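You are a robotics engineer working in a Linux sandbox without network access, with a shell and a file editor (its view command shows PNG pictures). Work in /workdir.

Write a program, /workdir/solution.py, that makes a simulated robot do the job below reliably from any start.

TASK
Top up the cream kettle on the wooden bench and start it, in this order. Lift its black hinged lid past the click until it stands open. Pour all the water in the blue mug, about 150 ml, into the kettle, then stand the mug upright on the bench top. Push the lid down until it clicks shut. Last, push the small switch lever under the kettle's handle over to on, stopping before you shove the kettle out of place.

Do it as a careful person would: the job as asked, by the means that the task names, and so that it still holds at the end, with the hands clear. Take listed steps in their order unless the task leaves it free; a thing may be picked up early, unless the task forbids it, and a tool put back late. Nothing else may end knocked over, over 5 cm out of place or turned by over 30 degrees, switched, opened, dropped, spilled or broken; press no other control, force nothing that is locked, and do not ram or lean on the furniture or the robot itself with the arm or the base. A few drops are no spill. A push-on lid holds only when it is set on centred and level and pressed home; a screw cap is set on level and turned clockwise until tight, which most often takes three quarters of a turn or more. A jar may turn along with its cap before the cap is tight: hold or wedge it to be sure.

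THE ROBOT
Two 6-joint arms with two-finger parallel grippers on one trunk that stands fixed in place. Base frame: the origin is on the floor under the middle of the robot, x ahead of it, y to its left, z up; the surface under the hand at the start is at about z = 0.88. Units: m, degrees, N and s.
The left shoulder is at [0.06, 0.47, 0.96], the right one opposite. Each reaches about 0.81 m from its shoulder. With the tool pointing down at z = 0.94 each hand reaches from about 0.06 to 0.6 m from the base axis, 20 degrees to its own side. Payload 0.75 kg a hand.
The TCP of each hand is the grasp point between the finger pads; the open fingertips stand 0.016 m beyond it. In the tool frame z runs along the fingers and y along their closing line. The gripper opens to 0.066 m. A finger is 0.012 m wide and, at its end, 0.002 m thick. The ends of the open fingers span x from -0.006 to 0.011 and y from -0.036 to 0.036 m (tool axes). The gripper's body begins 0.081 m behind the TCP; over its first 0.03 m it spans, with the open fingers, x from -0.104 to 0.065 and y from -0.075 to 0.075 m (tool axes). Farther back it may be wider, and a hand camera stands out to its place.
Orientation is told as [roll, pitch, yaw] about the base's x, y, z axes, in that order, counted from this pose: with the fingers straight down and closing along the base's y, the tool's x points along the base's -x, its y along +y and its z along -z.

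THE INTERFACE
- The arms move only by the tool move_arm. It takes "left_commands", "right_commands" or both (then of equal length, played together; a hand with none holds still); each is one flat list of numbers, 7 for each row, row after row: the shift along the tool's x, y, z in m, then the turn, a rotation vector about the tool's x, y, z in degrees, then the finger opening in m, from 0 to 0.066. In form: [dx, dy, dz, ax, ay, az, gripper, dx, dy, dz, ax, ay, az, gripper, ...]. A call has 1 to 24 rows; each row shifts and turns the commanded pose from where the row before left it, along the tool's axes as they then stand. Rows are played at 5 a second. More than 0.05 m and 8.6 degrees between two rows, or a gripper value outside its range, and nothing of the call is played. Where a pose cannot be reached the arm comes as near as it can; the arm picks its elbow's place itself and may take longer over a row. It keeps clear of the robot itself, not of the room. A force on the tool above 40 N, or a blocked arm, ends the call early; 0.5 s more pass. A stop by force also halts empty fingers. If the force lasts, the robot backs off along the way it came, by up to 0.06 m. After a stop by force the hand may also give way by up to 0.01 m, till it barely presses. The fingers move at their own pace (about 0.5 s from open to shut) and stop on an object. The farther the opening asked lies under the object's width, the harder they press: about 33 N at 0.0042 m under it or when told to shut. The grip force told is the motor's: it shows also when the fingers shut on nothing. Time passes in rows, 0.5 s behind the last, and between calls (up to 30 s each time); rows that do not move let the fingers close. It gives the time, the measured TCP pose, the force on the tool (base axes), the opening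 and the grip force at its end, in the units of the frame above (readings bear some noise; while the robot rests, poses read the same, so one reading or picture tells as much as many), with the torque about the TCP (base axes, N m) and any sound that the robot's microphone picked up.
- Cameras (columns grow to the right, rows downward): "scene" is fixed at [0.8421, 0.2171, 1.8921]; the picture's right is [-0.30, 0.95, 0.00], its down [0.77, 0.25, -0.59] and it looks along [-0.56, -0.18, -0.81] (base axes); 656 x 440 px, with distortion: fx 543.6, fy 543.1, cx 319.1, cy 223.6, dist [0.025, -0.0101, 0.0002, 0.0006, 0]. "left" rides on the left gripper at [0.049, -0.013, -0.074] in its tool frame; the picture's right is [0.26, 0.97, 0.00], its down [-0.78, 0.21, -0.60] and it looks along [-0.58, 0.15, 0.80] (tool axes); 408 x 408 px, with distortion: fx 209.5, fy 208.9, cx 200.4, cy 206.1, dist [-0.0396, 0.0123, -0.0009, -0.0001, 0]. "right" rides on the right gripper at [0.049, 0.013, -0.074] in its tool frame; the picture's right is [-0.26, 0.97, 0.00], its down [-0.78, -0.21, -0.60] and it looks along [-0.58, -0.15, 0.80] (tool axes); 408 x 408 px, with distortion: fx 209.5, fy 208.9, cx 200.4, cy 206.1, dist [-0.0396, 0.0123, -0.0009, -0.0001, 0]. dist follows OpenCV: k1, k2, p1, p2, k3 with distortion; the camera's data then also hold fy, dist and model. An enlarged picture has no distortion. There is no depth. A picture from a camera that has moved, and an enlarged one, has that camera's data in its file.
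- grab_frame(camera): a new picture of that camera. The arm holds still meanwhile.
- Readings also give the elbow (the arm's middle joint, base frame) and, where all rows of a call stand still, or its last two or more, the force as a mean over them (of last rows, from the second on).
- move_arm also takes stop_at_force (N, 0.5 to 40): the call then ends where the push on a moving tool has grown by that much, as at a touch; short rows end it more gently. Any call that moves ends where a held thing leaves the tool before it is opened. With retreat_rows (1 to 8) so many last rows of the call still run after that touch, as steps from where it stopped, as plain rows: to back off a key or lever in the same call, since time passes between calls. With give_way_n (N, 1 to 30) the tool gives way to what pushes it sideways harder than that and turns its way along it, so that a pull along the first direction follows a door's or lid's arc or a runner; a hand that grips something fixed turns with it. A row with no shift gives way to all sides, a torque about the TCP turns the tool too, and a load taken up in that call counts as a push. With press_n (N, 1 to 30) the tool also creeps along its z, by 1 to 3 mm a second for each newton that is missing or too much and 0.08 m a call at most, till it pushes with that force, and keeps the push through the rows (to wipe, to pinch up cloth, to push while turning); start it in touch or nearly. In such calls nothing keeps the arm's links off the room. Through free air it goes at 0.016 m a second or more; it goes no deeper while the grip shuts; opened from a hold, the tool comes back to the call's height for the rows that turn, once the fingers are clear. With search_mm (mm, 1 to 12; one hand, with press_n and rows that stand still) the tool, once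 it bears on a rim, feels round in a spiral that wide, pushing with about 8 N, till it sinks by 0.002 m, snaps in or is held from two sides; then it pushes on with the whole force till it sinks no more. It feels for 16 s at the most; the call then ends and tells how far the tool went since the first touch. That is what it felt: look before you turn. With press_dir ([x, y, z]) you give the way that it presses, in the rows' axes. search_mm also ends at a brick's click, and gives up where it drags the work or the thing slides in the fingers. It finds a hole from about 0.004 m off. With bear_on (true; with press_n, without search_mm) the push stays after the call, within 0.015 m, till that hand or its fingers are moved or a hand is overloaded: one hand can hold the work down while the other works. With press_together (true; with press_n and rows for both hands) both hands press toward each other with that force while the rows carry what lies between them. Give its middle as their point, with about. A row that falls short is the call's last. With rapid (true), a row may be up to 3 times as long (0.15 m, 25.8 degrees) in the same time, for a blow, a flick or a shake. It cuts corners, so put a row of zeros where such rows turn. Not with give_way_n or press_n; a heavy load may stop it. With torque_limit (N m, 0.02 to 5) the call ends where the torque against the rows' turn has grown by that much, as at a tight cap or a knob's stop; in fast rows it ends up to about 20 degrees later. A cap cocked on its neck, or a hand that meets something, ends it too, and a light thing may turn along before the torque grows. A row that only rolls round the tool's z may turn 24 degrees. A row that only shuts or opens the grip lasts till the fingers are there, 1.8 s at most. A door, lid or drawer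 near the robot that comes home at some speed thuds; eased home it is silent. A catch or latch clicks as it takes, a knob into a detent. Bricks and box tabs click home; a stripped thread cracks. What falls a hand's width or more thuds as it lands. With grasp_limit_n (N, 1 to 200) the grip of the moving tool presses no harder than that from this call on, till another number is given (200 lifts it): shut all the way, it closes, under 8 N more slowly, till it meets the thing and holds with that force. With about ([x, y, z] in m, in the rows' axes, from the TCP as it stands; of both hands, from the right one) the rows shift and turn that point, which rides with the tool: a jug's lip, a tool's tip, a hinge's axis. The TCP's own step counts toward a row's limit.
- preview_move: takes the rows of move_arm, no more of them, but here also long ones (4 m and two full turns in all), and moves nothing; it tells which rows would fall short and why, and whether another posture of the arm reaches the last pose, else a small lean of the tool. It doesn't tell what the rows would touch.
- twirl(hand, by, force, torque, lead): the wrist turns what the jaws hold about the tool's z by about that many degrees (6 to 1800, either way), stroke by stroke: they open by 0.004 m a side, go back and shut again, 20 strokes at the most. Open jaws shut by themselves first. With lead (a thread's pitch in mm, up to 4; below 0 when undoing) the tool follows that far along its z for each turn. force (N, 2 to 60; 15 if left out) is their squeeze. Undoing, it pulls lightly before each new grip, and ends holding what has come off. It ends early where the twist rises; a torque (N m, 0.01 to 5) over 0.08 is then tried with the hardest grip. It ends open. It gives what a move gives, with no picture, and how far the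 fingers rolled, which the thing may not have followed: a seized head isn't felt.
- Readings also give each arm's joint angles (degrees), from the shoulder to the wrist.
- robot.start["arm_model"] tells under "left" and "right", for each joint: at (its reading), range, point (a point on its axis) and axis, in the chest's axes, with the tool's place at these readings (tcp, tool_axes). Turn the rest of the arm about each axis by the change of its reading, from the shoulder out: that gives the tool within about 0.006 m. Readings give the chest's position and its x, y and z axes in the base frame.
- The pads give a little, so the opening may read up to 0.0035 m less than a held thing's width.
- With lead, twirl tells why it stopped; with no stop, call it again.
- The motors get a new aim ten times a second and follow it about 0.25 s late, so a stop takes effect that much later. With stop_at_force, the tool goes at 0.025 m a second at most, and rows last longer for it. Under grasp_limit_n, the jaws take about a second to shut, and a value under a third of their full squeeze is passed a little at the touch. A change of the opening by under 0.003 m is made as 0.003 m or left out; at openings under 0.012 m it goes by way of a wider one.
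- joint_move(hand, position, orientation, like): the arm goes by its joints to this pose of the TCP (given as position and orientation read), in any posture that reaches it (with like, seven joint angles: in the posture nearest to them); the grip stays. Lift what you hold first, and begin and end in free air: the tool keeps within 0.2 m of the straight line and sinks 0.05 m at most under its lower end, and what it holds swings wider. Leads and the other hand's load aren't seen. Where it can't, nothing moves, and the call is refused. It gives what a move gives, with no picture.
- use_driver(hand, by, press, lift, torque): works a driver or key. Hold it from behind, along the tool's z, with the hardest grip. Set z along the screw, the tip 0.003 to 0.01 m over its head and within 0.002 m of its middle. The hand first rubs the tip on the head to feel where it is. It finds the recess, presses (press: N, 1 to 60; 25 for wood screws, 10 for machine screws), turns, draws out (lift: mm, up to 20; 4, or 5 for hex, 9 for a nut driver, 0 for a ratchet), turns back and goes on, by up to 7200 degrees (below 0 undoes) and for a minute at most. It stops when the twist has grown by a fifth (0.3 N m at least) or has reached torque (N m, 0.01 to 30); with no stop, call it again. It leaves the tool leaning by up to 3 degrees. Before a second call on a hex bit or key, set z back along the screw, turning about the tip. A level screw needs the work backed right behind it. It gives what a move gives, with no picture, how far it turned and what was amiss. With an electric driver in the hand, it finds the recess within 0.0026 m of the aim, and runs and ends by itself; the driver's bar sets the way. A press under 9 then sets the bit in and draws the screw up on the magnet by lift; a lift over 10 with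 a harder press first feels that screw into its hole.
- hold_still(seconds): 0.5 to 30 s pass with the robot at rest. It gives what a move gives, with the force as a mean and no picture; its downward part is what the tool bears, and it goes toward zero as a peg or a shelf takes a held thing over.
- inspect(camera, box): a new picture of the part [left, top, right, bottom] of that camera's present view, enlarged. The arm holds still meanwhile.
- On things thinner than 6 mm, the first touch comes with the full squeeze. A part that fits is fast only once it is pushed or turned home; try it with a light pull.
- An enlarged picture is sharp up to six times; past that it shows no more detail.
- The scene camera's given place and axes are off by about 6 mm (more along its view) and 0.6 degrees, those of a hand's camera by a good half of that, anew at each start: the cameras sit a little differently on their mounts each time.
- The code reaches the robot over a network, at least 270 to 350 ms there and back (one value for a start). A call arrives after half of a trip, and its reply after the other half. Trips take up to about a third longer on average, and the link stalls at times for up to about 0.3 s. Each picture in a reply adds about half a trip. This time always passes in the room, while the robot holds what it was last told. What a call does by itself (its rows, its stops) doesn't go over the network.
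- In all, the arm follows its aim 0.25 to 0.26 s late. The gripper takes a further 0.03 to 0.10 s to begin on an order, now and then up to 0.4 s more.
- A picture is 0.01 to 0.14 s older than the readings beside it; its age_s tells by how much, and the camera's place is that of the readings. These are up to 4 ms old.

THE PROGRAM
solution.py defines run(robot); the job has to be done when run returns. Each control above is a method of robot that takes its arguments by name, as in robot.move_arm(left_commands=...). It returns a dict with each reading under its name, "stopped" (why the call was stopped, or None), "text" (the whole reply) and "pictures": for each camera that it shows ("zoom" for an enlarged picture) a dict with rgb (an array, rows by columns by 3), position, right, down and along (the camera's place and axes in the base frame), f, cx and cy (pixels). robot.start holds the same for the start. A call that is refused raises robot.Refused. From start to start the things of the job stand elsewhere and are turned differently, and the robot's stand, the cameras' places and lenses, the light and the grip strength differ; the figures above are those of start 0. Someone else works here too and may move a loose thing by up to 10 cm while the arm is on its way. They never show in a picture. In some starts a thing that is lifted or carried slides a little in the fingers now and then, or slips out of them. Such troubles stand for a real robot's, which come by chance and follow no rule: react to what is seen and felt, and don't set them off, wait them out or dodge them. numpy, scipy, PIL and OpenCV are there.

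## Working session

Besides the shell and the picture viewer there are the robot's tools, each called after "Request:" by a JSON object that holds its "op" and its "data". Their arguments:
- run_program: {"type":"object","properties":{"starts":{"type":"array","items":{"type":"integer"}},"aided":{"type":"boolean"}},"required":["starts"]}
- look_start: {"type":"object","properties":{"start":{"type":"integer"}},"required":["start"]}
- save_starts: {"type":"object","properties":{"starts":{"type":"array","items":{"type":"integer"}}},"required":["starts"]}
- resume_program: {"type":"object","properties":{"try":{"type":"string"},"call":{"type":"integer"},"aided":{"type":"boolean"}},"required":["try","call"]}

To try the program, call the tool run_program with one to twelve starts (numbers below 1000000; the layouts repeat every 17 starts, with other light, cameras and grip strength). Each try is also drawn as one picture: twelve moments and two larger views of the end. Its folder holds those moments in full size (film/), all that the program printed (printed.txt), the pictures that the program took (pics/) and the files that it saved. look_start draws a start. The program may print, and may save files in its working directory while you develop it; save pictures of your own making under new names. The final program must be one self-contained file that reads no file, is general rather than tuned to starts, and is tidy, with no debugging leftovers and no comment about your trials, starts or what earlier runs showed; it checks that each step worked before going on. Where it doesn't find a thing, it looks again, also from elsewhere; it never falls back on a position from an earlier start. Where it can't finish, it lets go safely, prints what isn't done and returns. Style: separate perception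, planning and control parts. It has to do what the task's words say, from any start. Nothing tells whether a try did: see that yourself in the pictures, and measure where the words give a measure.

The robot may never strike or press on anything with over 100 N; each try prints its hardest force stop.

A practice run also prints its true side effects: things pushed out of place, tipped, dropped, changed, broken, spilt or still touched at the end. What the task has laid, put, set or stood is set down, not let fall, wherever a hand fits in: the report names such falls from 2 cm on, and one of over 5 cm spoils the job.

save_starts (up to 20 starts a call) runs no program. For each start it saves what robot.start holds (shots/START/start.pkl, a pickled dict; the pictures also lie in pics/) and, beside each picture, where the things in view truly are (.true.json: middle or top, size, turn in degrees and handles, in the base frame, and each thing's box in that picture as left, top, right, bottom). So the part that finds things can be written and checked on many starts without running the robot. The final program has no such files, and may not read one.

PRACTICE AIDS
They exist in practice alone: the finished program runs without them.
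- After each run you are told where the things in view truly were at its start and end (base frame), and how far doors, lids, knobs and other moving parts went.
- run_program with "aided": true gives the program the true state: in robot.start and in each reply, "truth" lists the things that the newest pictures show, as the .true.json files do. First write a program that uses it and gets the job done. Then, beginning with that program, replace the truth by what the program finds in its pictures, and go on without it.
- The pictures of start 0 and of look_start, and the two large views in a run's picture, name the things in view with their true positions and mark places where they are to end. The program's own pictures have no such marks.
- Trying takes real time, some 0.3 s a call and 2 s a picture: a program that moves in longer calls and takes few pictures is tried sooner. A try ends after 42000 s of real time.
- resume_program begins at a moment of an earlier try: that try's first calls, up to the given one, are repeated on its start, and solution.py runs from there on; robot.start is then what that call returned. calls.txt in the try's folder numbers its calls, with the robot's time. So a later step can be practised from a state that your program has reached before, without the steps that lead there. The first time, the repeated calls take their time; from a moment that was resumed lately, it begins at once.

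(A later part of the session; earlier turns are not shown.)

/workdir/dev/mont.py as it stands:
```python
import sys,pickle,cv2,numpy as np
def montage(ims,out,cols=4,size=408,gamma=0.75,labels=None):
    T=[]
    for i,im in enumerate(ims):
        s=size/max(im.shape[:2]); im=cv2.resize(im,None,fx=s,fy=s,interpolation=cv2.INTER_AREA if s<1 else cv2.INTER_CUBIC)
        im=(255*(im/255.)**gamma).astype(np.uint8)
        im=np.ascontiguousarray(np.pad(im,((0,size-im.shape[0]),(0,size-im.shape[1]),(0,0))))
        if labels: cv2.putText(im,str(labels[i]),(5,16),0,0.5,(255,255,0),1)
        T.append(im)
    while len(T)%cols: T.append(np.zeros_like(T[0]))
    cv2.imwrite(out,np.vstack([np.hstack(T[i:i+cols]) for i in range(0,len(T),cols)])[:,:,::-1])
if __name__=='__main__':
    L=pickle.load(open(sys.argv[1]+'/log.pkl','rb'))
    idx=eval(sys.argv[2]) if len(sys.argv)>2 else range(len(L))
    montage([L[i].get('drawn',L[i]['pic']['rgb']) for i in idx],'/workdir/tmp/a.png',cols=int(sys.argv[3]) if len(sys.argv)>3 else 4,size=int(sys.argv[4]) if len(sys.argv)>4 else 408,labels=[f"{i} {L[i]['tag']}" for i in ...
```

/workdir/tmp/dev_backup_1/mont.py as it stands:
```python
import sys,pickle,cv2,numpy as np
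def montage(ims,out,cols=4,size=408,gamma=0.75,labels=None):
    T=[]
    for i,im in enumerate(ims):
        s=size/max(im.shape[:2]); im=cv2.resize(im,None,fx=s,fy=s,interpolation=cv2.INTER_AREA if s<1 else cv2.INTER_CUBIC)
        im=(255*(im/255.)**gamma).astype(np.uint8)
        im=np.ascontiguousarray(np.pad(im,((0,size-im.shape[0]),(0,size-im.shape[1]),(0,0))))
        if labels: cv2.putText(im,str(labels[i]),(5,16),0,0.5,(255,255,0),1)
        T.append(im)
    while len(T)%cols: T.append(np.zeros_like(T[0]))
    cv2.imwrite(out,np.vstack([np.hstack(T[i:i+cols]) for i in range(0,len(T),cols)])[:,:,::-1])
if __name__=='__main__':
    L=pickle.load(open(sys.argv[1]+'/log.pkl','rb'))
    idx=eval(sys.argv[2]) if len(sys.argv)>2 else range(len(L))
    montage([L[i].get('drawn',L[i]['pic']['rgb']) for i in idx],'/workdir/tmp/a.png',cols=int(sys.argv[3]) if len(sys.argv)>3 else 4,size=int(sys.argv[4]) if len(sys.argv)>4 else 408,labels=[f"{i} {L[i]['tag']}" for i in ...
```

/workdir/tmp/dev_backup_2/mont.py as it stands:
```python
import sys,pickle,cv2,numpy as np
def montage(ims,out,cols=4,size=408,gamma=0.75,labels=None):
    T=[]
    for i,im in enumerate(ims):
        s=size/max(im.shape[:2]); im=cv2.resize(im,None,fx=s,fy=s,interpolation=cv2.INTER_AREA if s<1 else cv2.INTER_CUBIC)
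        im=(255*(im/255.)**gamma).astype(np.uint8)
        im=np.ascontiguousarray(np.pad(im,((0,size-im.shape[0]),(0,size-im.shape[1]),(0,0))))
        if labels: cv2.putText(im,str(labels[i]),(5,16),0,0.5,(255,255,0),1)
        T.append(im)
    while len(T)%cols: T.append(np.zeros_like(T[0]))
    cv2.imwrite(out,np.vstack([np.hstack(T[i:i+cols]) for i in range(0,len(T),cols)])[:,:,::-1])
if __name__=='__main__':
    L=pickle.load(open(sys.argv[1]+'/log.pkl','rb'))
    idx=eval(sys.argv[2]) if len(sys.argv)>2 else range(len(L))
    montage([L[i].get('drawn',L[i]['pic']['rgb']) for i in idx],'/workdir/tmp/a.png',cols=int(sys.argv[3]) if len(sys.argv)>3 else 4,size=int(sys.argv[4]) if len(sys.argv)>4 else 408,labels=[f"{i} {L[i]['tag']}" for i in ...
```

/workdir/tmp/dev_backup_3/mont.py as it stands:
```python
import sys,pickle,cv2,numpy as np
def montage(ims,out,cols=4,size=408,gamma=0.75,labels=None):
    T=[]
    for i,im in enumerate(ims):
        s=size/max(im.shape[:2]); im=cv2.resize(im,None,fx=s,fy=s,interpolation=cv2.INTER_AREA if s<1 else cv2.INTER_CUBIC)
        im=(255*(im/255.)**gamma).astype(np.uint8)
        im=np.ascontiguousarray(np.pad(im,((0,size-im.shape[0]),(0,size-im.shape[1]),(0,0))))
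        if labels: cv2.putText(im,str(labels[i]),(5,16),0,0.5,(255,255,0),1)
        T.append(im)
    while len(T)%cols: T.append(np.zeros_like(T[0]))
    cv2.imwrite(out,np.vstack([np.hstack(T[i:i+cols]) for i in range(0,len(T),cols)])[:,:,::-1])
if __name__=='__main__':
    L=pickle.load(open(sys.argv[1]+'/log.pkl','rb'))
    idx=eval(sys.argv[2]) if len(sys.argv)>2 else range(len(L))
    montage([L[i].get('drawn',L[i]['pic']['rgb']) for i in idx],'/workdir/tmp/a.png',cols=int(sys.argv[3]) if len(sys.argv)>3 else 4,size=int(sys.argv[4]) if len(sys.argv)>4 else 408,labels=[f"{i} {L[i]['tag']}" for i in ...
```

```bash
cd /workdir/dev; cat p7_hand.py
```

```text
# ---------------------------------------------------------------------------
# Control: the link to the robot, and one arm with its gripper and camera.
# ---------------------------------------------------------------------------

SIDES = ("left", "right")


class Trouble(Exception):
    """A step has not worked."""


class Overload(Trouble):
    """A move was stopped by the force that the robot read."""


class Link:
    """The robot's latest readings, the poses it was last told, and whether it has heard a click."""

    def __init__(self, robot):
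        self.robot, self.reading, self.clicked = robot, robot.start, False
        self.commands = {side: self.read(side) for side in SIDES}

    def read(self, side):
        angles = Rotation.from_euler("xyz", self.reading[side + "_orientation"], degrees=True)
        return pose(self.reading[side + "_position"], angles.as_matrix() @ TOOL_DOWN)

    def call(self, name, **arguments):
        try:
            reply = getattr(self.robot, name)(**arguments)
        except self.robot.Refused as refusal:
            raise Trouble(f"the robot refused a call: {refusal}") from refusal
        self.clicked |= any(line.startswith("heard") and "click" in line for line in reply["text"].splitlines())
        return reply

    def picture(self, camera):
        return self.call("grab_frame", camera=camera)["pictures"][camera]

    def wait(self, seconds):
        self.reading = self.call("hold_still", seconds=seconds)

    def play(self, side, commands, opening):
        """Send commanded poses as rows. A stop leaves both hands told to stay where they are."""
        path = stepped([self.commands[side], *commands], 0.045, 8.0)
        for first in range(0, len(path), 24):
            rows = []
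            for command in path[first:first + 24]:
                step = inv(self.commands[side]) @ command
                rows += [*step[:3, 3], *turn_vector(step[:3, :3]), opening]
                self.commands[side] = command
            self.reading = self.call("move_arm", **{side + "_commands": [float(value) for value in rows]})
            if self.reading["stopped"]:
                self.commands = {side: self.read(side) for side in SIDES}
                raise (Overload if "force" in self.reading["stopped"] else Trouble)(self.reading["stopped"])


class Hand:
    """Takes and gives true poses, which differ from the read ones by what its camera last showed."""

    def __init__(self, link, side):
        start = link.robot.start
        self.link, self.side, self.arm = link, side, CalibratedArm(start, side)
        self.opening, self.weight, self.held = WIDE, 0.0, None
        self.way, self.trim, self.wrist_trim = np.zeros(3), np.zeros(3), np.eye(3)
        view = View(start["pictures"][side])
        fingers = fit_shape(view, fingers_outline, self.read, view.eye, [0.3] * 3 + [0.003] * 3, 15)
        self.mount = inv(fingers.pose if fingers.support > 0.6 else self.read) @ view.camera

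    @property
    def read(self):
        return self.link.read(self.side)

    @property
    def tool(self):
        return self.arm.as_true(self.read)

    @property
    def width(self):
        return self.link.reading[self.side + "_grip_width"]

    def lead(self, read, force=np.zeros(3)):
        """The command that leaves the soft joints at a read pose, with the tool pushing by a force."""
        angles = self.arm.angles(read)[:3]
        joint_give, wrist_give = self.arm.give(read, force + self.weight * Z)
        forearm = self.arm.forearm(angles)
        ahead = self.arm.forearm(angles - self.arm.trail(angles, self.way) + self.trim + joint_give)
        wrist = self.wrist_trim @ turn_by(wrist_give @ forearm[:3, :3])
        return ahead @ pose(rotation=wrist) @ inv(forearm) @ read

    def follow(self, path):
        """Go along read poses, with each joint led the way that it is turning."""
        commands, before = [], self.arm.angles(self.read)[:3]
        for read in path:
            angles = self.arm.angles(read)[:3]
            moving = np.abs(angles - before) > 0.04
            self.way, before = np.where(moving, np.sign(angles - before), self.way), np.where(moving, angles, before)
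            commands.append(self.lead(read))
        self.link.play(self.side, commands, self.opening)

    def move(self, *tools, step=0.025, angle=6.0):
        """Go through these poses, so far and by such an angle in a row.

        A stretched arm reads its joints' friction as a large force. After such a stop
        the move goes on, for as long as the hand gets ahead.
        """
        goals = [self.arm.as_read(tool) for tool in tools]
        if max(map(self.arm.stretch, goals)) > max(0.992, self.arm.stretch(self.read)):
            raise Trouble(f"the {self.side} arm doesn't reach that far")
        for stops in range(6):
            start, path = self.read, stepped([self.read, *goals], step, angle)
            try:
                return self.follow(path)
            except Overload:
                if self.arm.stretch(self.read) < 0.9 or (stops and apart(self.read, start)[0] < 0.003):
                    raise
            goals = rest_of(path, self.read)
        raise Trouble(f"the {self.side} arm is stopped again and again")

    def push(self, tool, force):
        """Lead the joints past a pose so that the tool, if it is held there, pushes with this force in N."""
        read = self.arm.as_read(tool)
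        self.way = np.clip(self.arm.give(read, force)[0] / 0.05, -1, 1)
        self.link.play(self.side, [self.lead(read, force)], self.opening)

    def learn(self, tool, gain=0.7):
        """Trim the lead by how far the arm, in free air, has come to rest off a pose."""
        reads = self.arm.as_read(tool), self.read
        angles = [self.arm.angles(read)[:3] for read in reads]
        wrists = [(inv(self.arm.forearm(joints)) @ read)[:3, :3] for joints, read in zip(angles, reads)]
        self.trim = np.clip(self.trim + gain * (angles[0] - angles[1]), -3.0, 3.0)
        wrist_trim = turn_vector(self.wrist_trim) + gain * turn_vector(wrists[0] @ wrists[1].T)
        self.wrist_trim = turn_by(np.clip(wrist_trim, -4.0, 4.0))

    def settle(self, *tools, tolerance=0.002, **pace):
        """Move through free air until the hand rests at the last of these poses."""
        for _ in range(5):
            self.move(*tools, **pace)
            tools = tools[-1:]
            self.learn(tools[0])
            if apart(self.tool, tools[0])[0] < tolerance:
                return
        if apart(self.tool, tools[0])[0] > tolerance + 0.008:
            raise Trouble(f"the {self.side} hand doesn't get to its place")

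    def grip(self, opening):
        self.opening = opening
        self.link.play(self.side, [self.link.commands[self.side]] * 2, opening)

    def look(self, shrink=1):
        """A picture with the camera at its true pose, and the fingers left out."""
        view = View(shrunk(self.link.picture(self.side), shrink), error=self.arm.spread(self.read)[:3].max())
        view.camera = self.tool @ self.mount
        for finger in finger_corners(np.r_[FINGER, FINGER_ROOT], self.width):
            view.cover(carry(self.tool, finger), 3 // shrink)
        return view

    def fit(self, view, shape, expected):
        """Where a view shows a thing, allowing for the error in the hand's pose."""
        return fit_shape(view, shape, expected, self.tool[:3, 3], 2 * self.arm.spread(self.read), 45)
```

```bash
cd /workdir/dev; cat p8_job.py
```

```text
# ---------------------------------------------------------------------------
# Control: keeping watch over the bench.
# ---------------------------------------------------------------------------

SEARCH_SPOTS = [("right", (0.43, -0.27)), ("left", (0.45, -0.03)), ("right", (0.47, -0.1)),
                ("right", (0.38, -0.45)), ("left", (0.42, 0.12))]


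class Watch:
    """Moves the hands through free air, and takes the pictures that keep the bench's state up to date."""

    def __init__(self, link):
        self.link, self.bench = link, Bench()
        self.hands = {side: Hand(link, side) for side in SIDES}
        self.scene_camera = self.surveyed = None

    def travel(self, hand, goal, tolerance=0.004):
        points = obstacles(self.bench, with_mug=hand.held is None)
        route = plan_route(hand.arm, hand.tool, goal, points, hand.opening, hand.held)
        pace = {} if hand.held is None else {"step": 0.012, "angle": 3.0}
        hand.settle(*route, tolerance=tolerance, **pace)

    def face(self, hand, target, distance, dip):
        hand.opening = WIDE
        self.travel(hand, lookout(hand.arm, hand.mount, target, distance, dip), tolerance=0.02)

    def stand_by(self):
        """Take the hands to where they are clear of the work and see the whole kettle."""
        for hand in self.hands.values():
            if self.bench.kettle is not None and hand.held is None:
                self.face(hand, carry(self.bench.kettle, 0.18 * Z), 0.36, 55)

    def scene(self):
        view = View(self.link.picture("scene"))
        if self.scene_camera is not None:
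            view.camera, view.error = self.scene_camera, 0.05
        return view

    def views(self):
        """Pictures of the bench from one viewpoint after another."""
        yield self.scene()
        for hand in self.hands.values():
            yield hand.look()
        for side, spot in SEARCH_SPOTS:
            self.face(self.hands[side], np.array([*spot, BENCH_Z + 0.08]), 0.42, 66)
            yield self.hands[side].look()

    def first_look(self):
        view = View(self.link.robot.start["pictures"]["scene"])
        self.bench.kettle = find_kettle(view)
        if self.bench.kettle is not None:
            self.scene_camera = view.camera
        self.spot_mug(view)
        self.bench.press = find_press(view)

    def survey(self):
        """With both hands clear: find the kettle, correct the hands by it, and see how its lid stands."""
        if self.surveyed is self.link.reading:
            return
        self.stand_by()
        for view in self.views():
            kettle = find_kettle(view)
            if kettle is None:
                continue
            self.bench.kettle = kettle
            self.stand_by()
            with suppress(Trouble):
                self.sight_kettle(self.hands["right"], support=0.55, leeway=0.05)
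                self.bench.lid = lid_angle(self.sight_kettle(self.hands["left"], support=0.55, leeway=0.05), kettle)
                self.surveyed = self.link.reading
                return
        raise Trouble("the kettle isn't to be seen")

    def sight_kettle(self, hand, support=0.36, leeway=0.025, **parts):
        """Correct a hand's pose by a picture of the kettle with these parts, and give that view."""
        kettle, view = self.bench.kettle, hand.look()
        fit = hand.fit(view, partial(kettle_outline, **parts), kettle)
        tool = kettle @ inv(fit.pose) @ hand.tool
        shift, turned = apart(tool, hand.tool)
        if fit.support < support or fit.count < 24 or shift > leeway or turned > 12:
            raise Trouble(f"the {hand.side} camera doesn't show the kettle where it was")
        hand.arm.note_sighting(hand.read, tool, fit.doubt)
        view.camera = tool @ hand.mount
        return view

    def spot_mug(self, view):
        if self.bench.kettle is not None:
            hide_kettle(view, self.bench.kettle)
        mug = find_mug(view)
        if mug is not None:
            self.bench.note_mug(view, mug)
        return mug is not None

    def look_over_mug(self):
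        hand = self.hands["right"]
        self.face(hand, carry(self.bench.mug, 0.06 * Z), 0.28, 78)
        return self.spot_mug(hand.look())

    def locate_mug(self):
        """See the mug standing upright from close above: where it was, or else wherever it is."""
        if self.bench.mug is not None and self.look_over_mug():
            return
        self.stand_by()
        if not any(self.spot_mug(view) and self.look_over_mug() for view in self.views()):
            raise Trouble("no upright mug is to be seen")

    def sight_mug(self, hand):
        """Take the mug's exact place from a hand that is about to grasp it."""
        view, before = hand.look(), self.bench.mug
        fit = hand.fit(view, mug_outline, before)
        if fit.support < 0.5 or fit.count < 30 or tilt_of(fit.pose) > 10:
            raise Trouble("the mug doesn't stand where it was")
        self.bench.note_mug(view, fit.pose)
        shift, turned = apart(self.bench.mug, before)
        if shift > 0.025 or turned > 20:
            raise Trouble("the mug stands otherwise than it did")

    def sight_held(self, hand):
        """Whether the mug shows in the fingers, where it may have slid or swivelled."""
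        view = hand.look(shrink=3)
        view.camera = hand.mount
        fit = fit_held_mug(view, hand.held)
        if fit.support < 0.3:
            return False
        hand.held = fit.pose
        return True


# ---------------------------------------------------------------------------
# Control: the steps of the job.
# ---------------------------------------------------------------------------

MUG_WEIGHT, WATER_WEIGHT = 2.5, 1.5


class Job:
    def __init__(self, robot):
        self.link = Link(robot)
        self.watch = Watch(self.link)
        self.bench = self.watch.bench
        self.left, self.right = (self.watch.hands[side] for side in SIDES)

    def lid_is_open(self):
        self.watch.survey()
        return self.bench.lid == LID_OPEN

    def open_lid(self):
        """The right hand holds the kettle down while the left one lifts the lid by its knob."""
        if self.lid_is_open():
            return
        with self.holding_kettle(), self.holding_knob():
            self.unlatch_lid()
            self.bench.lid = LID_OPEN
            self.swing_lid(range(20, 81, 10))
        if not self.lid_is_open():
            raise Trouble("the lid doesn't stand open")

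    @contextmanager
    def holding_kettle(self):
        hand, kettle = self.right, self.bench.kettle
        for above, back in ((0.06, 0.08), (0.02, 0.025)):
            self.watch.travel(hand, rim_hold(hand.arm, kettle, above, back))
            self.watch.sight_kettle(hand, lid=0.0)
        try:
            hand.opening = 0.0
            hand.settle(rim_hold(hand.arm, kettle, 0.006))
            hand.move(rim_hold(hand.arm, kettle, -0.006), step=0.004)
            self.press_rim(8.0)
            yield
        finally:
            hand.move(rim_hold(hand.arm, kettle, 0.02), rim_hold(hand.arm, kettle, 0.04, 0.06), step=0.01)

    def press_rim(self, force):
        hold = rim_hold(self.right.arm, self.bench.kettle, -0.006)
        self.right.push(hold, -force * Z)
        if apart(self.right.tool, hold)[0] > 0.009 + 0.0004 * force:
            raise Trouble("the fingers don't rest on the kettle's rim")

    @contextmanager
    def holding_knob(self):
        hand, kettle, lid = self.left, self.bench.kettle, self.bench.lid
        grasp = knob_hold(hand.arm, kettle, lid)
        self.watch.face(hand, carry(kettle @ lid_placing(lid), KNOB), 0.18, 42)
        self.watch.sight_kettle(hand, lid=lid)
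        self.watch.travel(hand, pose(0.008 * Z) @ grasp @ pose(-0.025 * Z))
        self.watch.sight_kettle(hand, lid=lid)
        try:
            hand.opening = 0.04
            hand.settle(grasp)
            hand.grip(0.0)
            self.check_knob()
            yield
        finally:
            hand.move(hand.tool)
            hand.grip(0.045)
            hand.move(pose(0.01 * Z) @ hand.tool @ pose(-0.06 * Z), step=0.015)

    def check_knob(self):
        if not 0.015 < self.left.width < 0.028:
            raise Trouble("the lid's knob isn't in the fingers")

    def unlatch_lid(self):
        """Pull on the knob, harder by steps, until the catch lets go."""
        start, rim = self.left.tool, self.right.tool
        up = self.bench.kettle[:3, :3] @ unit([0.25, 0.0, 1.0])
        for pull in np.arange(2.5, 28.0, 1.5):
            if pull > 7.0:
                self.press_rim(pull + 2.0)
            self.left.push(start, pull * up)
            self.check_knob()
            if self.right.tool[2, 3] > rim[2, 3] + 0.008:
                raise Trouble("the kettle rises with its lid")
            if apart(self.left.tool, start)[0] > 0.006 + 0.0005 * pull:
                return
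        raise Trouble("the lid's catch doesn't let go")

    def swing_lid(self, angles):
        self.left.move(*(knob_hold(self.left.arm, self.bench.kettle, angle) for angle in angles), step=0.008, angle=3.0)
        self.check_knob()

    def top_up(self):
        """Pour the mug out into the kettle. The mug is in the hand afterwards."""
        self.release_mug()
        self.open_lid()
        self.watch.locate_mug()
        self.take_mug()
        self.pour()

    def take_mug(self):
        hand, bench = self.right, self.bench
        _, bearing, dip = plan_pinch(hand.arm, bench.mug, bench.kettle, obstacles(bench, with_mug=False))
        self.watch.travel(hand, pose(0.035 * Z) @ wall_pinch(bench.mug, bearing, dip) @ pose(-0.04 * Z))
        self.watch.sight_mug(hand)
        grasp = wall_pinch(bench.mug, bearing, dip)
        hand.opening = 0.03
        hand.settle(pose(0.03 * Z) @ grasp)
        hand.held = inv(grasp) @ bench.mug
        hand.settle(grasp, step=0.01)
        hand.grip(0.0)
        if not 0.002 < hand.width < 0.009:
            raise Trouble("the mug's wall isn't between the fingers")
        hand.held, hand.weight = inv(hand.tool) @ bench.mug, MUG_WEIGHT + WATER_WEIGHT
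        hand.settle(pose(0.05 * Z) @ grasp, tolerance=0.004, step=0.008)
        self.check_mug()

    def check_mug(self):
        if self.right.width < 0.002 or not self.watch.sight_held(self.right):
            raise Trouble("the mug isn't in the fingers")
        if carry(inv(self.right.held), TIP_EDGE)[2] > MUG_HEIGHT - 0.01:
            raise Trouble("the mug is sliding out of the fingers")

    def pour(self):
        """Tip the mug to just short of pouring, then on in one sweep: a slow trickle would run down its wall."""
        hand, kettle, points = self.right, self.bench.kettle, obstacles(self.bench, with_mug=False)
        plan = self.feasible(plan_pouring(hand.arm, kettle, points, hand.held))
        self.watch.sight_kettle(self.left, leeway=0.012, lid=LID_OPEN)
        self.watch.travel(hand, plan.path[0])
        self.watch.sight_kettle(self.left, leeway=0.012, lid=LID_OPEN)
        try:
            for _ in range(2):
                self.check_mug()
                plan = self.feasible(adapt_pouring(hand.arm, kettle, points, hand.held, plan))
                hand.move(plan.path[1], step=0.006, angle=2.0)
            hand.move(*plan.path[2:], step=0.02, angle=4.7)
            hand.weight = MUG_WEIGHT
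            self.link.wait(3.0)
            self.check_mug()
            if tilt_of(hand.tool @ hand.held) < 99:
                raise Trouble("the mug hasn't tipped far enough to be empty")
        finally:
            hand.move(*rest_of(plan.path[::-1], hand.tool), step=0.012, angle=5.0)

    @staticmethod
    def feasible(plan):
        if plan.cost > 5.0:
            raise Trouble("the mug sits in the fingers so that it can't be poured")
        return plan

    def release_mug(self):
        """If the fingers are at the mug: set it down, unless it has slipped out, and take them off it."""
        hand = self.right
        if hand.held is None:
            return
        if hand.weight:
            hand.grip(0.0)
            if hand.width > 0.002:
                self.lower_mug()
        hand.weight = 0.0
        hand.grip(0.03)
        hand.move(pose(0.05 * Z) @ hand.tool, step=0.01)
        hand.held = None

    def lower_mug(self):
        """Bring the mug upright to where it stood, and let the bench take its weight."""
        hand, place = self.right, self.bench.mug
        for height in (0.06, 0.02):
            self.watch.sight_held(hand)
            self.watch.travel(hand, pose(height * Z) @ place @ inv(hand.held), tolerance=0.003)
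        rest = pose(-0.005 * Z) @ place @ inv(hand.held)
        hand.move(rest, step=0.004)
        hand.weight = 0.0
        hand.move(rest)

    def stand_mug(self):
        self.release_mug()
        self.watch.locate_mug()

    def shut_lid(self):
        """Lower the lid by its knob, and push harder by steps until it clicks."""
        if self.lid_is_open():
            self.link.clicked = False
        if not self.link.clicked:
            with self.holding_knob():
                self.swing_lid([*np.arange(self.bench.lid - 12, 9, -10), 2])
                self.push_to_click(knob_hold(self.left.arm, self.bench.kettle, -2), (2, 4, 6, 8, 11, 14, 17, 21, 25))
        if self.lid_is_open() or not self.link.clicked:
            raise Trouble("the lid hasn't clicked shut")

    def push_to_click(self, home, forces):
        """Push down with one force after another, until a click is heard or the hand has sunk past its home pose."""
        start = self.left.tool
        for force in forces:
            if self.link.clicked or self.left.tool[2, 3] < home[2, 3] - 0.008:
                return
            self.left.push(start, -force * Z)

    def switch_on(self):
        """Push the lever down with one fingertip, harder by steps until it clicks, and look at its lamp."""
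        self.watch.survey()
        hand, kettle = self.left, self.bench.kettle
        rotation = plan_switch(hand.arm, kettle, obstacles(self.bench))
        touch = partial(switch_touch, kettle, rotation)
        stations = switch_approach(hand.arm, kettle, rotation)
        self.watch.travel(hand, stations[0])
        self.watch.sight_kettle(hand, lid=0.0)
        try:
            for station in stations[1:]:
                hand.settle(station, tolerance=0.003, step=0.015)
                view = self.watch.sight_kettle(hand, switch=0.0)
            if not lamp_glows(view, kettle):
                self.link.clicked = False
                hand.settle(touch(0.01), step=0.006)
                hand.move(touch(-0.002), step=0.003)
                self.push_to_click(touch(-0.01), np.arange(1.5, 14.0, 1.5))
                hand.move(touch(0.012), stations[-1], step=0.008)
                view = self.watch.sight_kettle(hand, switch=SWITCH_ON)
        finally:
            hand.move(*rest_of([touch(0.012), *stations[::-1]], hand.tool), step=0.012)
        if not lamp_glows(view, kettle):
            raise Trouble("the switch's lamp is dark")

    def withdraw(self):
        self.release_mug()
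        self.watch.stand_by()


def attempt(step, tries=4):
    """Whether a step has worked within so many tries."""
    for _ in range(tries):
        try:
            step()
            return True
        except Trouble as trouble:
            print(f"{step.__name__}: {trouble}")
    return False


def run(robot):
    job = Job(robot)
    job.watch.first_look()
    steps = [("open the lid", job.open_lid), ("pour the water", job.top_up), ("stand the mug", job.stand_mug),
             ("shut the lid", job.shut_lid), ("switch the kettle on", job.switch_on)]
    while steps and attempt(steps[0][1]):
        steps.pop(0)
    undone = [name for name, _ in steps] + ([] if attempt(job.withdraw) else ["take the hands clear"])
    print("Not done: " + ", ".join(undone) if undone else "Done.")
```

```bash
cd /workdir/dev; cat base.py lab3.py faults.py; echo ------; cat lab2.py | head -120; cat ../solution.py
```

```text
import pickle,json,sys,os,time
for f in ['p0_head','p1_geometry','p3_edges']: exec(open(f'/workdir/dev/{f}.py').read())
from mont import montage
np.set_printoptions(suppress=True,precision=4,linewidth=160)
def draw(view,outline,s=1.5,im=None,reach=2):
    if im is None: im=cv2.resize(view.picture['rgb'],None,fx=s,fy=s,interpolation=cv2.INTER_CUBIC)
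    here,across,gap,st=nearest_edges(view,outline,reach)
    fr=view.sample(view.free,here)
    for p,g,t,f in zip(here,gap,st,fr):
        c=(0,255,0) if t>0.2 and abs(g)<1.5 else ((255,0,0) if f>0.5 else (0,0,255))
        cv2.circle(im,tuple(np.round(((p+0.5)*s-0.5)*8).astype(int).tolist()),8,c,-1,cv2.LINE_AA,3)
    return im
def ray(view,uv):
    p=view.picture; K=np.array([[p['f'],0,p['cx']],[0,p.get('fy',p['f']),p['cy']],[0,0,1]])
    xy=cv2.undistortPoints(np.array(uv,float).reshape(-1,1,2),K,np.array(p.get('dist',np.zeros(5)))).reshape(-1,2)
    return np.c_[xy,np.ones(len(xy))]@view.camera[:3,:3].T
def rectify(view,frame,xr,yr,res):
    """picture resampled on the x-y plane of frame"""
    xs=np.arange(xr[0],xr[1],res); ys=np.arange(yr[1],yr[0],-res)
    P=np.stack([*np.meshgrid(xs,ys),np.zeros((len(ys),len(xs)))],-1)
    uv=view.pixels(carry(frame,P)).astype(np.float32)
    im=cv2.remap(view.picture['rgb'],uv[...,0],uv[...,1],cv2.INTER_CUBIC)
    im=(255*(im/255.)**0.6).astype(np.uint8)
    for x in np.arange(np.ceil(xr[0]*100),xr[1]*100):
        c=int(round((x/100-xr[0])/res)); im[::4,c:c+1]=(0,255,255); cv2.putText(im,str(int(x)),(c+2,12),0,0.4,(255,0,0),1)
    for y in np.arange(np.ceil(yr[0]*100),yr[1]*100):
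        r=int(round((yr[1]-y/100)/res)); im[r:r+1,::4]=(0,255,255); cv2.putText(im,str(int(y)),(2,r-2),0,0.4,(255,0,0),1)
    return im
def read_pose(r,side): return pose(r[side+'_position'],Rotation.from_euler('xyz',r[side+'_orientation'],degrees=True).as_matrix()@TOOL_DOWN)
"""instrumented run of the real job"""
import sys; sys.path.insert(0,'/workdir/dev')
from base import *
SRC=globals().get('SRC')
exec(open('/workdir/dev/lab2.py').read())
LOG=[]; MOVES=[]; OUT=open('trace.txt','w'); ST={'truth':{},'job':None}
def note(*a): print(*a,file=OUT,flush=True)
def mm(v): return np.round(np.asarray(v)*1000,1)
def caller(d=2):
    f=sys._getframe(d); n=[]
    while f and len(n)<2:
        c=f.f_code.co_name
        if (c in Job.__dict__ or c=='survey') and c not in('__init__','check_mug'): n.append(c)
        f=f.f_back
    return n[0] if n else '-'
_call=Link.call
def call(s,name,**a):
    r=_call(s,name,**a)
    if 'truth' in r and r['truth']: ST['truth']=truth(r)
    if name in('move_arm','hold_still'):
        e=[l for l in r['text'].split('\n') if not l.startswith(('left_','right_','chest','clock','right joints','left joints','stop','the hardest','hardest'))]
        side='left' if 'left_commands' in a else 'right'
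        MOVES.append(dict(side=side,where=caller(),cmd=s.commands[side],reading={k:v for k,v in r.items() if k not in('pictures','truth')}))
        if e or r['stopped']:
            note('   !',caller(),side,r['clock'],(r['stopped'] or '')[:100],*e)
            if r['stopped'] or any('click' not in l for l in e): print('   !',caller(),side,r['clock'],(r['stopped'] or '')[:100],*[l[:100] for l in e])
    return r
Link.call=call
_look=Hand.look
def look(s,**k):
    v=_look(s,**k); b=ST['job'].bench
    LOG.append(dict(tag=caller(),side=s.side,pic=v.picture,camera=v.camera,tool=s.tool,read=s.read,g=s.width,mount=s.mount,q=s.link.reading[s.side+'_joint angles'],truth=ST['truth'],kettle=b.kettle,mug=b.mug,lid=b.lid,held=s.held,clock=s.link.reading['clock'])); v.log=LOG[-1]; ST['view']=v
    return v
Hand.look=look
_scene=Watch.scene
def scene(s):
    v=_scene(s); LOG.append(dict(tag=caller(),side='scene',pic=v.picture,camera=v.camera,truth=ST['truth'],lid=s.bench.lid)); v.log=LOG[-1]; return v
Watch.scene=scene
_fit=fit_shape
def fit_shape(view,shape,expected,*a):
    f=_fit(view,shape,expected,*a)
    if hasattr(view,'log'):
        L=view.log; L.update(drawn=draw(view,seen_outline(view,shape,f.pose)),fit=f.pose,at=expected,support=f.support,count=f.count)
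        sh=apart(expected@inv(f.pose)@L['tool'],L['tool']); x=''
        note(len(LOG)-1,L['clock'],L['tag'],L['side'][0],f'sup {f.support:.2f} {f.count} shift {sh[0]*1000:.1f} {sh[1]:.1f}',x)
    return f
def geo(held):
    ax=held[:3,2]; fw=unit(np.cross(Y,ax)); fw*=np.sign(fw[2]); e=TIP_EDGE-carry(held,MUG_HEIGHT*Z)
    return 'dip %.0f depth %.1f ahead %.1f roll %.1f'%(np.degrees(np.arcsin(-ax[2])),-e@ax*1000,e@fw*1000,np.degrees(np.arcsin(ax[1])))
_fh=fit_held_mug
def fit_held_mug(view,held):
    f=_fh(view,held); L=view.log; L.update(drawn=draw(view,seen_outline(view,held_mug_outline,f.pose),s=4),fit=f.pose,support=f.support,count=f.count); w=L['tool']@f.pose; x=f'tilt {tilt_of(w):.0f}'
    if L['tag']=='take_mug': note('    planned',geo(held))
    if 'mug' in L['truth'] and 'K' in ST:
        m=L['truth']['mug']; x+=f"/{m['tilt']} err {mm(carry(w,[0.019,0,0.0475])-L['kettle'][:3,3]-(m['centre']-ST['K'][:3,3]))}"
    note(len(LOG)-1,L['clock'],L['tag'],f'held {f.support:.2f} {f.count}',geo(f.pose),x,'g',L['g'],'str %.2f'%ST['job'].right.arm.stretch(L['read'])); return f
_ap=adapt_pouring
def adapt_pouring(arm,kettle,points,held,plan):
    p=_ap(arm,kettle,points,held,plan); note('    plan',np.round(plan[:3],1),np.round(p[:3],1)); return p
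_fk=find_kettle
def find_kettle(view):
    k=_fk(view); T=ST['truth']
    if 'kettle' in T: ST['K']=true_kettle(T)
    note(len(LOG)-1,'find kettle',None if k is None else (mm(k[:2,3]),round(azimuth(k[:,0]),1)),'true',(mm(ST['K'][:2,3]),T['kettle']['yaw'],T.get('kettle lid',{}).get('now')) if 'kettle' in T else None); return k
_nm=Bench.note_mug
def note_mug(s,view,seen):
    _nm(s,view,seen); T=ST['truth']
    note('    mug',mm(s.mug[:2,3]),round(azimuth(s.mug[:,0])),f'{s.handle.max():.2f}',f"err {mm((s.mug-s.kettle)[:3,3]-(true_mug(T)-ST['K'])[:3,3])} {wrap(azimuth(s.mug[:,0])-T['mug']['yaw']):.0f}" if 'mug' in T and 'K' in ST and s.kettle is not None else '')
Bench.note_mug=note_mug
_push=Hand.push
def push(s,tool,force):
    _push(s,tool,force)
    note('    push',caller(),s.side[0],np.round(np.linalg.norm(force),1),'off',mm((s.tool-tool)[:3,3]),'F',np.round(s.link.reading[s.side+'_ft_force']).astype(int),'g',s.width)
Hand.push=push
_lg=lamp_glows
def lamp_glows(view,kettle):
    face=carry(kettle@switch_placing(SWITCH_ON),box_points((0.104,-0.006,0.042),(0.119,0.006,0.042),0.001)); l=view.sample(view.light,view.pixels(face))
    note('    lamp',np.round([l.max(),np.median(l)],2),'free',view.sample(view.free,view.pixels(face)).mean().round(2),'true',ST['truth'].get('kettle switch',{}).get('now')); return _lg(view,kettle)
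_lso=lid_angle
def lid_angle(view,kettle):
    o=seen_outline(view,partial(lid_outline,LID_OPEN),kettle); note('    lid match',round(view.match(o.only(o.points[:,2]>BENCH_Z+KNOB[2]+0.02),slack=3.0),2)); return _lso(view,kettle)
_init=Job.__init__
def init(s,robot): _init(s,robot); ST['job']=s; ST['truth']=truth(robot.start)
Job.__init__=init
_run=run
def run(robot):
    try: _run(robot)
    finally: pickle.dump(LOG,open('log.pkl','wb')); pickle.dump(MOVES,open('moves.pkl','wb'))

FAULTS=json.load(open('/workdir/tmp/faults.json')) if os.path.exists('/workdir/tmp/faults.json') else {}
if FAULTS: exec(open('/workdir/dev/faults.py').read())

"""made-up troubles, picked by layout"""
def layout():
    if 'layout' not in ST:
        m=np.array(ST['truth']['mug']['centre']) if 'mug' in ST['truth'] else None
        ST['layout']=6 if m is None else min(range(17),key=lambda s:np.linalg.norm(np.array(load(s)[1].get('mug',{'centre':[9,9,9]})['centre'])-m))
    return ST['layout']
def fault(name):
    key='done '+name
    if name in FAULTS.get(str(layout()),[]) and key not in ST: ST[key]=1; print('FAULT',name); note('FAULT',name); return True
def wrap_method(cls,name,before=None,after=None):
    old=getattr(cls,name)
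    def new(s,*a,**k):
        if before: before(s,*a,**k)
        r=old(s,*a,**k)
        if after: after(s,*a,**k)
        return r
    new.__name__=name; setattr(cls,name,new)
def first(s):
    layout()
    if fault('blind'):
        s.link.robot.start['pictures']['scene']['rgb']=np.full((440,656,3),90,np.uint8); pic=Link.picture
        Link.picture=lambda l,c:{**pic(l,c),'rgb':np.full((440,656,3),90,np.uint8)} if c=='scene' else pic(l,c)
wrap_method(Watch,'first_look',before=first)
def mugshift(s):
    if fault('mug early'): s.bench.mug=pose([0.06,-0.07,0])@s.bench.mug
wrap_method(Watch,'locate_mug',before=mugshift)
def mugshift2(s):
    if fault('mug'): s.bench.mug=pose([-0.05,-0.05,0])@s.bench.mug
wrap_method(Job,'take_mug',before=mugshift2)
def mugshift3(s,hand):
    if fault('mug late'): s.bench.mug=pose([0.02,-0.025,0])@s.bench.mug
    elif fault('mug rim'): s.bench.mug=pose(0.015*hand.tool[:3,1])@s.bench.mug
wrap_method(Watch,'sight_mug',after=mugshift3)
def kettleshift(s):
    if fault('kettle'): s.bench.kettle=pose([0.04,0.05,0])@s.bench.kettle
wrap_method(Watch,'survey',after=kettleshift)
def slip(s):
    if fault('slip'):
        h=s.right; h.move(pose(-0.03*Z)@h.tool); h.link.play('right',[h.link.commands['right']]*2,0.02); raise Trouble('the held thing left the tool')
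wrap_method(Job,'pour',before=slip)
_swing=Job.swing_lid
def swing_lid(s,angles):
    angles=list(angles)
    if angles[0]<30 and fault('half open'): _swing(s,angles[:3]); raise Trouble('made up')
    if angles[0]<30 and fault('ajar'): raise Trouble('made up')
    if angles[0]>30 and fault('half shut'): _swing(s,angles[:4]); raise Trouble('made up')
    _swing(s,angles)
Job.swing_lid=swing_lid
def nopush(s,home,forces):
    if forces[0]==2 and fault('no click'): raise Trouble('made up')
    if forces[0]!=2 and fault('no switch'): raise Trouble('made up')
wrap_method(Job,'push_to_click',before=nopush)
_wait=Link.wait
def wait(s,t):
    _wait(s,t)
    if fault('after pour'): raise Trouble('made up')
Link.wait=wait
------
"""experiment harness"""
from base import *
for f in ['p4_shapes','p5_find','p6_arm','p6b_plan','p7_hand','p8_job']: exec(open(f'/workdir/dev/{f}.py').read())
def truth(r): return {t['name']:t for t in r.get('truth',[])}
def true_kettle(T): 
    k=T['kettle']; return standing(np.array(k['centre'])-0.031*heading(k['yaw']),k['yaw'])
def true_mug(T): 
    k=T['mug']; return standing(np.array(k['centre'])-0.019*heading(k['yaw']),k['yaw'])
def load(s):
    st=pickle.load(open(f'/workdir/shots/{s}/start.pkl','rb')); T={t['name']:t for t in json.load(open(f'/workdir/shots/{s}/pics/000_scene.true.json'))['things']}
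    return st,T
def true_press(T): return standing(T['badge press ram']['centre'],0)
def true_bench(T,lid=0.0):
    b=Bench(); b.kettle,b.mug,b.press,b.lid=true_kettle(T),true_mug(T),true_press(T),lid; return b
import sys; sys.path.insert(0,'/workdir/dev')
from lab3 import run
```

```bash
cd /workdir; cat runs/025_start18/printed.txt; echo ----; head -90 runs/025_start18/trace.txt | cut -c1-220
```

```text
   ! unlatch_lid left 39.6 stopped in row 1 (left hand): the held thing left the tool; the commanded pose is now the measured o
open_lid: stopped in row 1 (left hand): the held thing left the tool; the commanded pose is now the measured one
FAULT half open
open_lid: made up
Done.
----
-1 find kettle (array([ 394.7, -114.2]), np.float64(89.3)) true (array([400., -98.]), 90.0, -0.0)
    mug [ 343.3 -355.8] -26 0.04 err [ 0.2 -0.7  0.7] -4
0 find kettle None true (array([400., -98.]), 90.0, -0.0)
1 find kettle (array([416.2, -97.1]), np.float64(92.8)) true (array([400., -98.]), 90.0, -0.0)
2 13.8 survey r sup 0.75 159 shift 41.3 6.1 
3 13.8 survey l sup 0.73 200 shift 8.5 1.0 
    lid match 0.05
4 17.1 holding_kettle r sup 0.72 108 shift 7.1 1.7 
5 19.8 holding_kettle r sup 0.77 90 shift 2.8 0.4 
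    push press_rim r 8.0 off [0.8 0.2 2.9] F [ 4  8 20] g 0.0
6 26.8 holding_knob l sup 0.66 121 shift 6.5 1.9 
7 29.6 holding_knob l sup 0.46 47 shift 6.9 0.6 
    push unlatch_lid l 2.5 off [-0.  -0.1  0.1] F [ 2 -3 -5] g 0.0189
    push unlatch_lid l 4.0 off [-0.2 -0.1  0.3] F [ 2 -5 -7] g 0.0189
    push unlatch_lid l 5.5 off [-0.2  0.1  1. ] F [ -2   4 -13] g 0.0185
   ! unlatch_lid left 39.6 stopped in row 1 (left hand): the held thing left the tool; the commanded pose is now the measured o
8 find kettle None true (array([400.5, -98. ]), 89.0, 2.9)
9 find kettle (array([417.7, -90.5]), np.float64(92.9)) true (array([400.5, -98. ]), 89.0, 2.9)
10 56.1 survey r sup 0.67 159 shift 3.8 0.8 
11 56.1 survey l sup 0.71 195 shift 2.4 0.3 
    lid match 0.04
12 59.3 holding_kettle r sup 0.60 90 shift 5.8 1.9 
13 61.9 holding_kettle r sup 0.65 75 shift 1.6 1.0 
    push press_rim r 8.0 off [ 0.7 -0.7 -1.2] F [ 2  1 14] g 0.0
14 69.3 holding_knob l sup 0.72 134 shift 1.9 1.5 
15 72.2 holding_knob l sup 0.43 50 shift 8.6 0.4 
    push unlatch_lid l 2.5 off [ 0.  -0.1  0.7] F [-7  8 -8] g 0.0185
    push unlatch_lid l 4.0 off [0.2 1.6 5.7] F [ 1 -1 -9] g 0.0185
    push unlatch_lid l 5.5 off [ 1.5  3.4 12. ] F [ -3   2 -12] g 0.0178
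FAULT half open
16 find kettle (array([ 395.2, -114.6]), np.float64(86.5)) true (array([401.9, -98. ]), 88.0, 2.9)
17 97.5 survey r sup 0.56 126 shift 13.6 3.0 
18 97.5 survey l sup 0.73 199 shift 15.2 4.6 
    lid match 0.3
    mug [ 363.2 -346.7] -23 -0.07 err [21.6  8.8 -4.7] -1
20 107.4 take_mug r sup 0.94 102 shift 5.2 2.1 
    mug [ 365.3 -344.9] -23 -0.05 err [23.6 10.6 -7.8] -1
    planned dip 46 depth 19.2 ahead 7.3 roll -0.4
21 114.8 take_mug held 0.96 36 dip 46 depth 19.3 ahead 7.1 roll -0.5 tilt 1/2 err [26.7  7.8 -9. ] g 0.0059 str 0.47
22 114.8 pour l sup 0.68 232 shift 3.9 1.8 
23 121.6 pour l sup 0.66 226 shift 1.8 0.8 
24 121.6 pour held 0.91 36 dip 47 depth 19.8 ahead 6.5 roll -0.2 tilt 24/25 err [29.5 12.3 -2.4] g 0.0059 str 0.68
    plan [  0.4 100.3 136.7] [  0.5 100.3 136.7]
25 126.4 pour held 0.90 37 dip 47 depth 19.8 ahead 5.4 roll -0.3 tilt 41/41 err [26.2 14.4 -3.1] g 0.0059 str 0.75
    plan [  0.5 100.3 136.7] [  0.4 100.3 136.7]
26 136.4 pour held 0.95 39 dip 49 depth 20.7 ahead 2.7 roll -1.3 tilt 108/108 err [22.2 20.3 -3.1] g 0.0056 str 0.62
27 144.8 lower_mug held 0.95 41 dip 50 depth 20.7 ahead 1.7 roll -0.9 tilt 23/22 err [33.9 15.2 -0.1] g 0.0056 str 0.69
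28 150.5 lower_mug held 0.84 37 dip 50 depth 20.6 ahead 2.0 roll -0.0 tilt 1/2 err [31.8  5.4 -6.3] g 0.0056 str 0.49
    mug [ 360.2 -342.8] -18 -0.20 err [24.3  7.  -4. ] -3
30 find kettle (array([ 395.6, -114.8]), np.float64(86.7)) true (array([401.9, -98. ]), 88.0, 2.9)
31 169.8 survey r sup 0.60 137 shift 2.9 0.6 
32 169.8 survey l sup 0.80 218 shift 1.5 0.9 
    lid match 0.07
33 173.3 holding_knob l sup 0.63 110 shift 15.3 1.5 
34 176.1 holding_knob l sup 0.54 44 shift 10.9 0.7 
    push push_to_click l 2.0 off [ 0.4 -0.8 -1.4] F [-1  4  9] g 0.0196
    push push_to_click l 4.0 off [ 0.6 -1.  -1.9] F [-9 16  3] g 0.0196
    push push_to_click l 6.0 off [ 0.3 -1.3 -2.2] F [-3  4 13] g 0.0196
   ! push_to_click left 184.8  heard: click
    push push_to_click l 8.0 off [ 0.2 -1.7 -4.8] F [ 6 -9 21] g 0.0196
35 find kettle (array([ 395.1, -115.9]), np.float64(86.3)) true (array([ 401.4, -100. ]), 87.0, -0.0)
36 196.9 survey r sup 0.57 129 shift 2.8 0.1 
37 196.9 survey l sup 0.74 202 shift 8.1 1.2 
    lid match 0.04
38 203.7 switch_on l sup 0.66 142 shift 18.2 2.1 
39 206.8 switch_on l sup 0.67 60 shift 5.9 0.8 
40 209.2 switch_on l sup 0.54 34 shift 2.8 0.4 
    lamp [-0.71 -1.38] free 0.5 true 0.0
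   ! push_to_click left 214.8  heard: click
    push push_to_click l 1.5 off [-0.3  0.3 -6.8] F [-2  3  5] g 0.0659
41 217.1 switch_on l sup 0.48 32 shift 0.8 0.2 
    lamp [ 0.39 -1.09] free 0.87 true 14.0
```

```bash
cd /workdir; cat runs/025_start33/printed.txt; echo ----; grep -n -v "push" runs/025_start33/trace.txt | cut -c1-200 | head -90; cat dev/t13.py
```

```text
FAULT mug rim
top_up: the mug's wall isn't between the fingers
FAULT half shut
shut_lid: made up
Done.
----
1:-1 find kettle (array([451.8, -39.3]), np.float64(89.7)) true (array([450., -31.]), 90.0, -0.0)
2:    mug [ 547.6 -268.3] 81 0.00 err [ 2.  -2.1  0.2] -2
3:0 find kettle (array([451.9, -39.3]), np.float64(89.7)) true (array([450., -31.]), 90.0, -0.0)
4:1 12.4 survey r sup 0.86 205 shift 9.3 1.6 
5:2 12.4 survey l sup 0.81 219 shift 9.6 5.8 
6:    lid match 0.01
7:3 15.9 holding_kettle r sup 0.78 121 shift 1.0 1.2 
8:4 19.8 holding_kettle r sup 0.85 105 shift 1.2 0.4 
10:5 29.4 holding_knob l sup 0.81 144 shift 4.9 0.7 
11:6 32.5 holding_knob l sup 0.68 76 shift 1.2 0.6 
16:7 find kettle (array([452.5, -38.9]), np.float64(88.5)) true (array([451.5, -30. ]), 89.0, 82.0)
17:8 62.7 survey r sup 0.89 211 shift 1.6 0.6 
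18:9 62.7 survey l sup 0.81 221 shift 0.9 0.6 
19:    lid match 0.49
20:    mug [ 544.4 -263.6] 84 0.80 err [-0.3  3.2  1.3] 1
21:11 74.7 take_mug r sup 0.89 101 shift 2.1 0.7 
22:    mug [ 544.4 -262.3] 84 0.56 err [-0.3  4.5 -0.9] 1
23:FAULT mug rim
24:12 find kettle (array([452.5, -38.9]), np.float64(88.5)) true (array([451.5, -30. ]), 89.0, 82.0)
25:13 105.9 survey r sup 0.86 205 shift 0.5 0.2 
26:14 105.9 survey l sup 0.81 220 shift 0.8 0.2 
27:    lid match 0.46
28:    mug [ 519.2 -271.7] 64 0.61 err [0.5 2.3 2.4] 0
29:16 117.3 take_mug r sup 0.96 109 shift 2.3 0.4 
30:    mug [ 519.5 -272.5] 64 0.43 err [0.8 1.5 0.1] 0
31:    planned dip 46 depth 19.8 ahead 7.0 roll 0.1
32:17 126.9 take_mug held 0.77 46 dip 47 depth 18.9 ahead 7.4 roll 0.8 tilt 2/1 err [ 1.3  1.  -1.6] g 0.0062 str 0.69
33:18 126.9 pour l sup 0.75 284 shift 2.8 0.4 
34:19 132.8 pour l sup 0.78 295 shift 1.8 0.2 
35:20 132.8 pour held 0.85 52 dip 47 depth 18.7 ahead 6.7 roll 0.8 tilt 24/23 err [ 2.2  1.5 -1.5] g 0.0062 str 0.81
36:    plan [  0.7  63.9 127.7] [  0.6  63.9 127.7]
37:21 137.6 pour held 0.80 50 dip 48 depth 19.0 ahead 5.5 roll 0.9 tilt 42/41 err [ 4.7  2.2 -0.9] g 0.0062 str 0.89
38:    plan [  0.6  63.9 127.7] [  0.6  63.9 127.7]
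39:22 147.9 pour held 0.91 58 dip 48 depth 19.2 ahead 5.4 roll 0.4 tilt 109/108 err [4.  2.2 0.4] g 0.0059 str 0.79
40:23 156.7 lower_mug held 0.85 52 dip 47 depth 18.2 ahead 6.1 roll 0.5 tilt 24/23 err [ 2.9  1.5 -2.2] g 0.0059 str 0.81
41:24 162.2 lower_mug held 0.73 46 dip 46 depth 17.8 ahead 6.2 roll 1.3 tilt 2/0 err [ 2.   1.6 -2.2] g 0.0059 str 0.70
42:    mug [ 522.8 -271.3] 66 0.88 err [2.8 2.8 1.2] 1
43:26 find kettle (array([452.5, -38.9]), np.float64(88.5)) true (array([451.5, -30. ]), 89.0, 82.0)
44:27 183.0 survey r sup 0.89 210 shift 0.5 0.1 
45:28 183.0 survey l sup 0.81 219 shift 1.1 0.2 
46:    lid match 0.46
47:29 186.2 holding_knob l sup 0.70 147 shift 1.3 0.5 
48:30 191.6 holding_knob l sup 0.60 59 shift 2.5 0.7 
49:FAULT half shut
50:31 find kettle (array([451.9, -39. ]), np.float64(88.8)) true (array([450.5, -29. ]), 89.0, 2.9)
51:32 210.4 survey r sup 0.91 215 shift 1.0 0.3 
52:33 210.4 survey l sup 0.86 234 shift 1.1 0.7 
53:    lid match 0.01
54:34 214.0 holding_knob l sup 0.73 132 shift 5.5 1.5 
55:35 217.0 holding_knob l sup 0.54 65 shift 1.6 1.1 
61:36 find kettle (array([449.8, -39. ]), np.float64(87.8)) true (array([447.9, -29. ]), 88.0, -0.0)
62:37 239.3 survey r sup 0.82 193 shift 2.0 0.4 
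63:38 239.3 survey l sup 0.77 211 shift 2.6 0.6 
64:    lid match 0.01
65:39 247.5 switch_on l sup 0.61 112 shift 2.7 0.4 
66:40 251.0 switch_on l sup 0.73 66 shift 1.4 0.2 
67:41 253.6 switch_on l sup 0.66 47 shift 2.6 0.2 
68:    lamp [-1.63 -1.68] free 1.0 true 0.0
71:42 262.6 switch_on l sup 0.61 43 shift 1.5 0.3 
72:    lamp [ 0.27 -1.16] free 0.96 true 14.0
from lab2 import *
import glob
ims=[];lab=[]
for d in sorted(sum([glob.glob(f'/workdir/runs/{p}*') for p in sys.argv[1:]],[])):
    L=pickle.load(open(d+'/log.pkl','rb')); S=[l for l in L if l['tag']=='switch_on']
    if not S: continue
    l=S[0]; v=View(l['pic']); v.camera=l['at']@inv(l['fit'])@l['camera']; K=l['kettle']
    xs=np.arange(-0.02,0.26,0.0008); ys=np.arange(0.04,-0.24,-0.0008); P=np.stack([*np.meshgrid(xs,ys),np.zeros((len(ys),len(xs)))],-1)+K[:3,3]
    uv=v.pixels(P).astype(np.float32); im=cv2.remap(l['pic']['rgb'],uv[...,0],uv[...,1],cv2.INTER_CUBIC)
    f=im.astype(np.float32); m=np.median(f[f.sum(2)>150],0); im=np.clip(128+(f/m-1)*260,0,255).astype(np.uint8)
    ims.append(im); lab.append(d.split('/')[-1])
montage(ims,'/workdir/tmp/a.png',cols=6,size=260,labels=lab)
```

```bash
cd /workdir; cat dev/mont2.py; python3 dev/mont2.py 4 400 025_start18:0,1,2,3,8,16,17,18; ls runs/025_start18 runs/025_start18/film
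```

```text
import sys,pickle; sys.path.insert(0,'/workdir/dev')
from mont import montage
ims=[];lab=[]
for a in sys.argv[3:]:
    run,idx=a.split(':'); L=pickle.load(open(f'/workdir/runs/{run}/log.pkl','rb'))
    for i in idx.split(','):
        raw=i.endswith('r'); i=int(i.rstrip('r')); ims.append(L[i]['pic']['rgb'] if raw else L[i].get('drawn',L[i]['pic']['rgb'])); lab.append(f"{run} {i} {L[i]['tag']}")
montage(ims,'/workdir/tmp/a.png',cols=int(sys.argv[1]),size=int(sys.argv[2]),labels=lab)
runs/025_start18:
calls.txt
film
film.png
log.pkl
moves.pkl
pics
printed.txt
solution.py
trace.txt

runs/025_start18/film:
00_0s.png
01_15s.png
02_33s.png
03_52s.png
04_69s.png
05_86s.png
06_101s.png
07_122s.png
08_144s.png
09_167s.png
10_194s.png
11_228s.png
```

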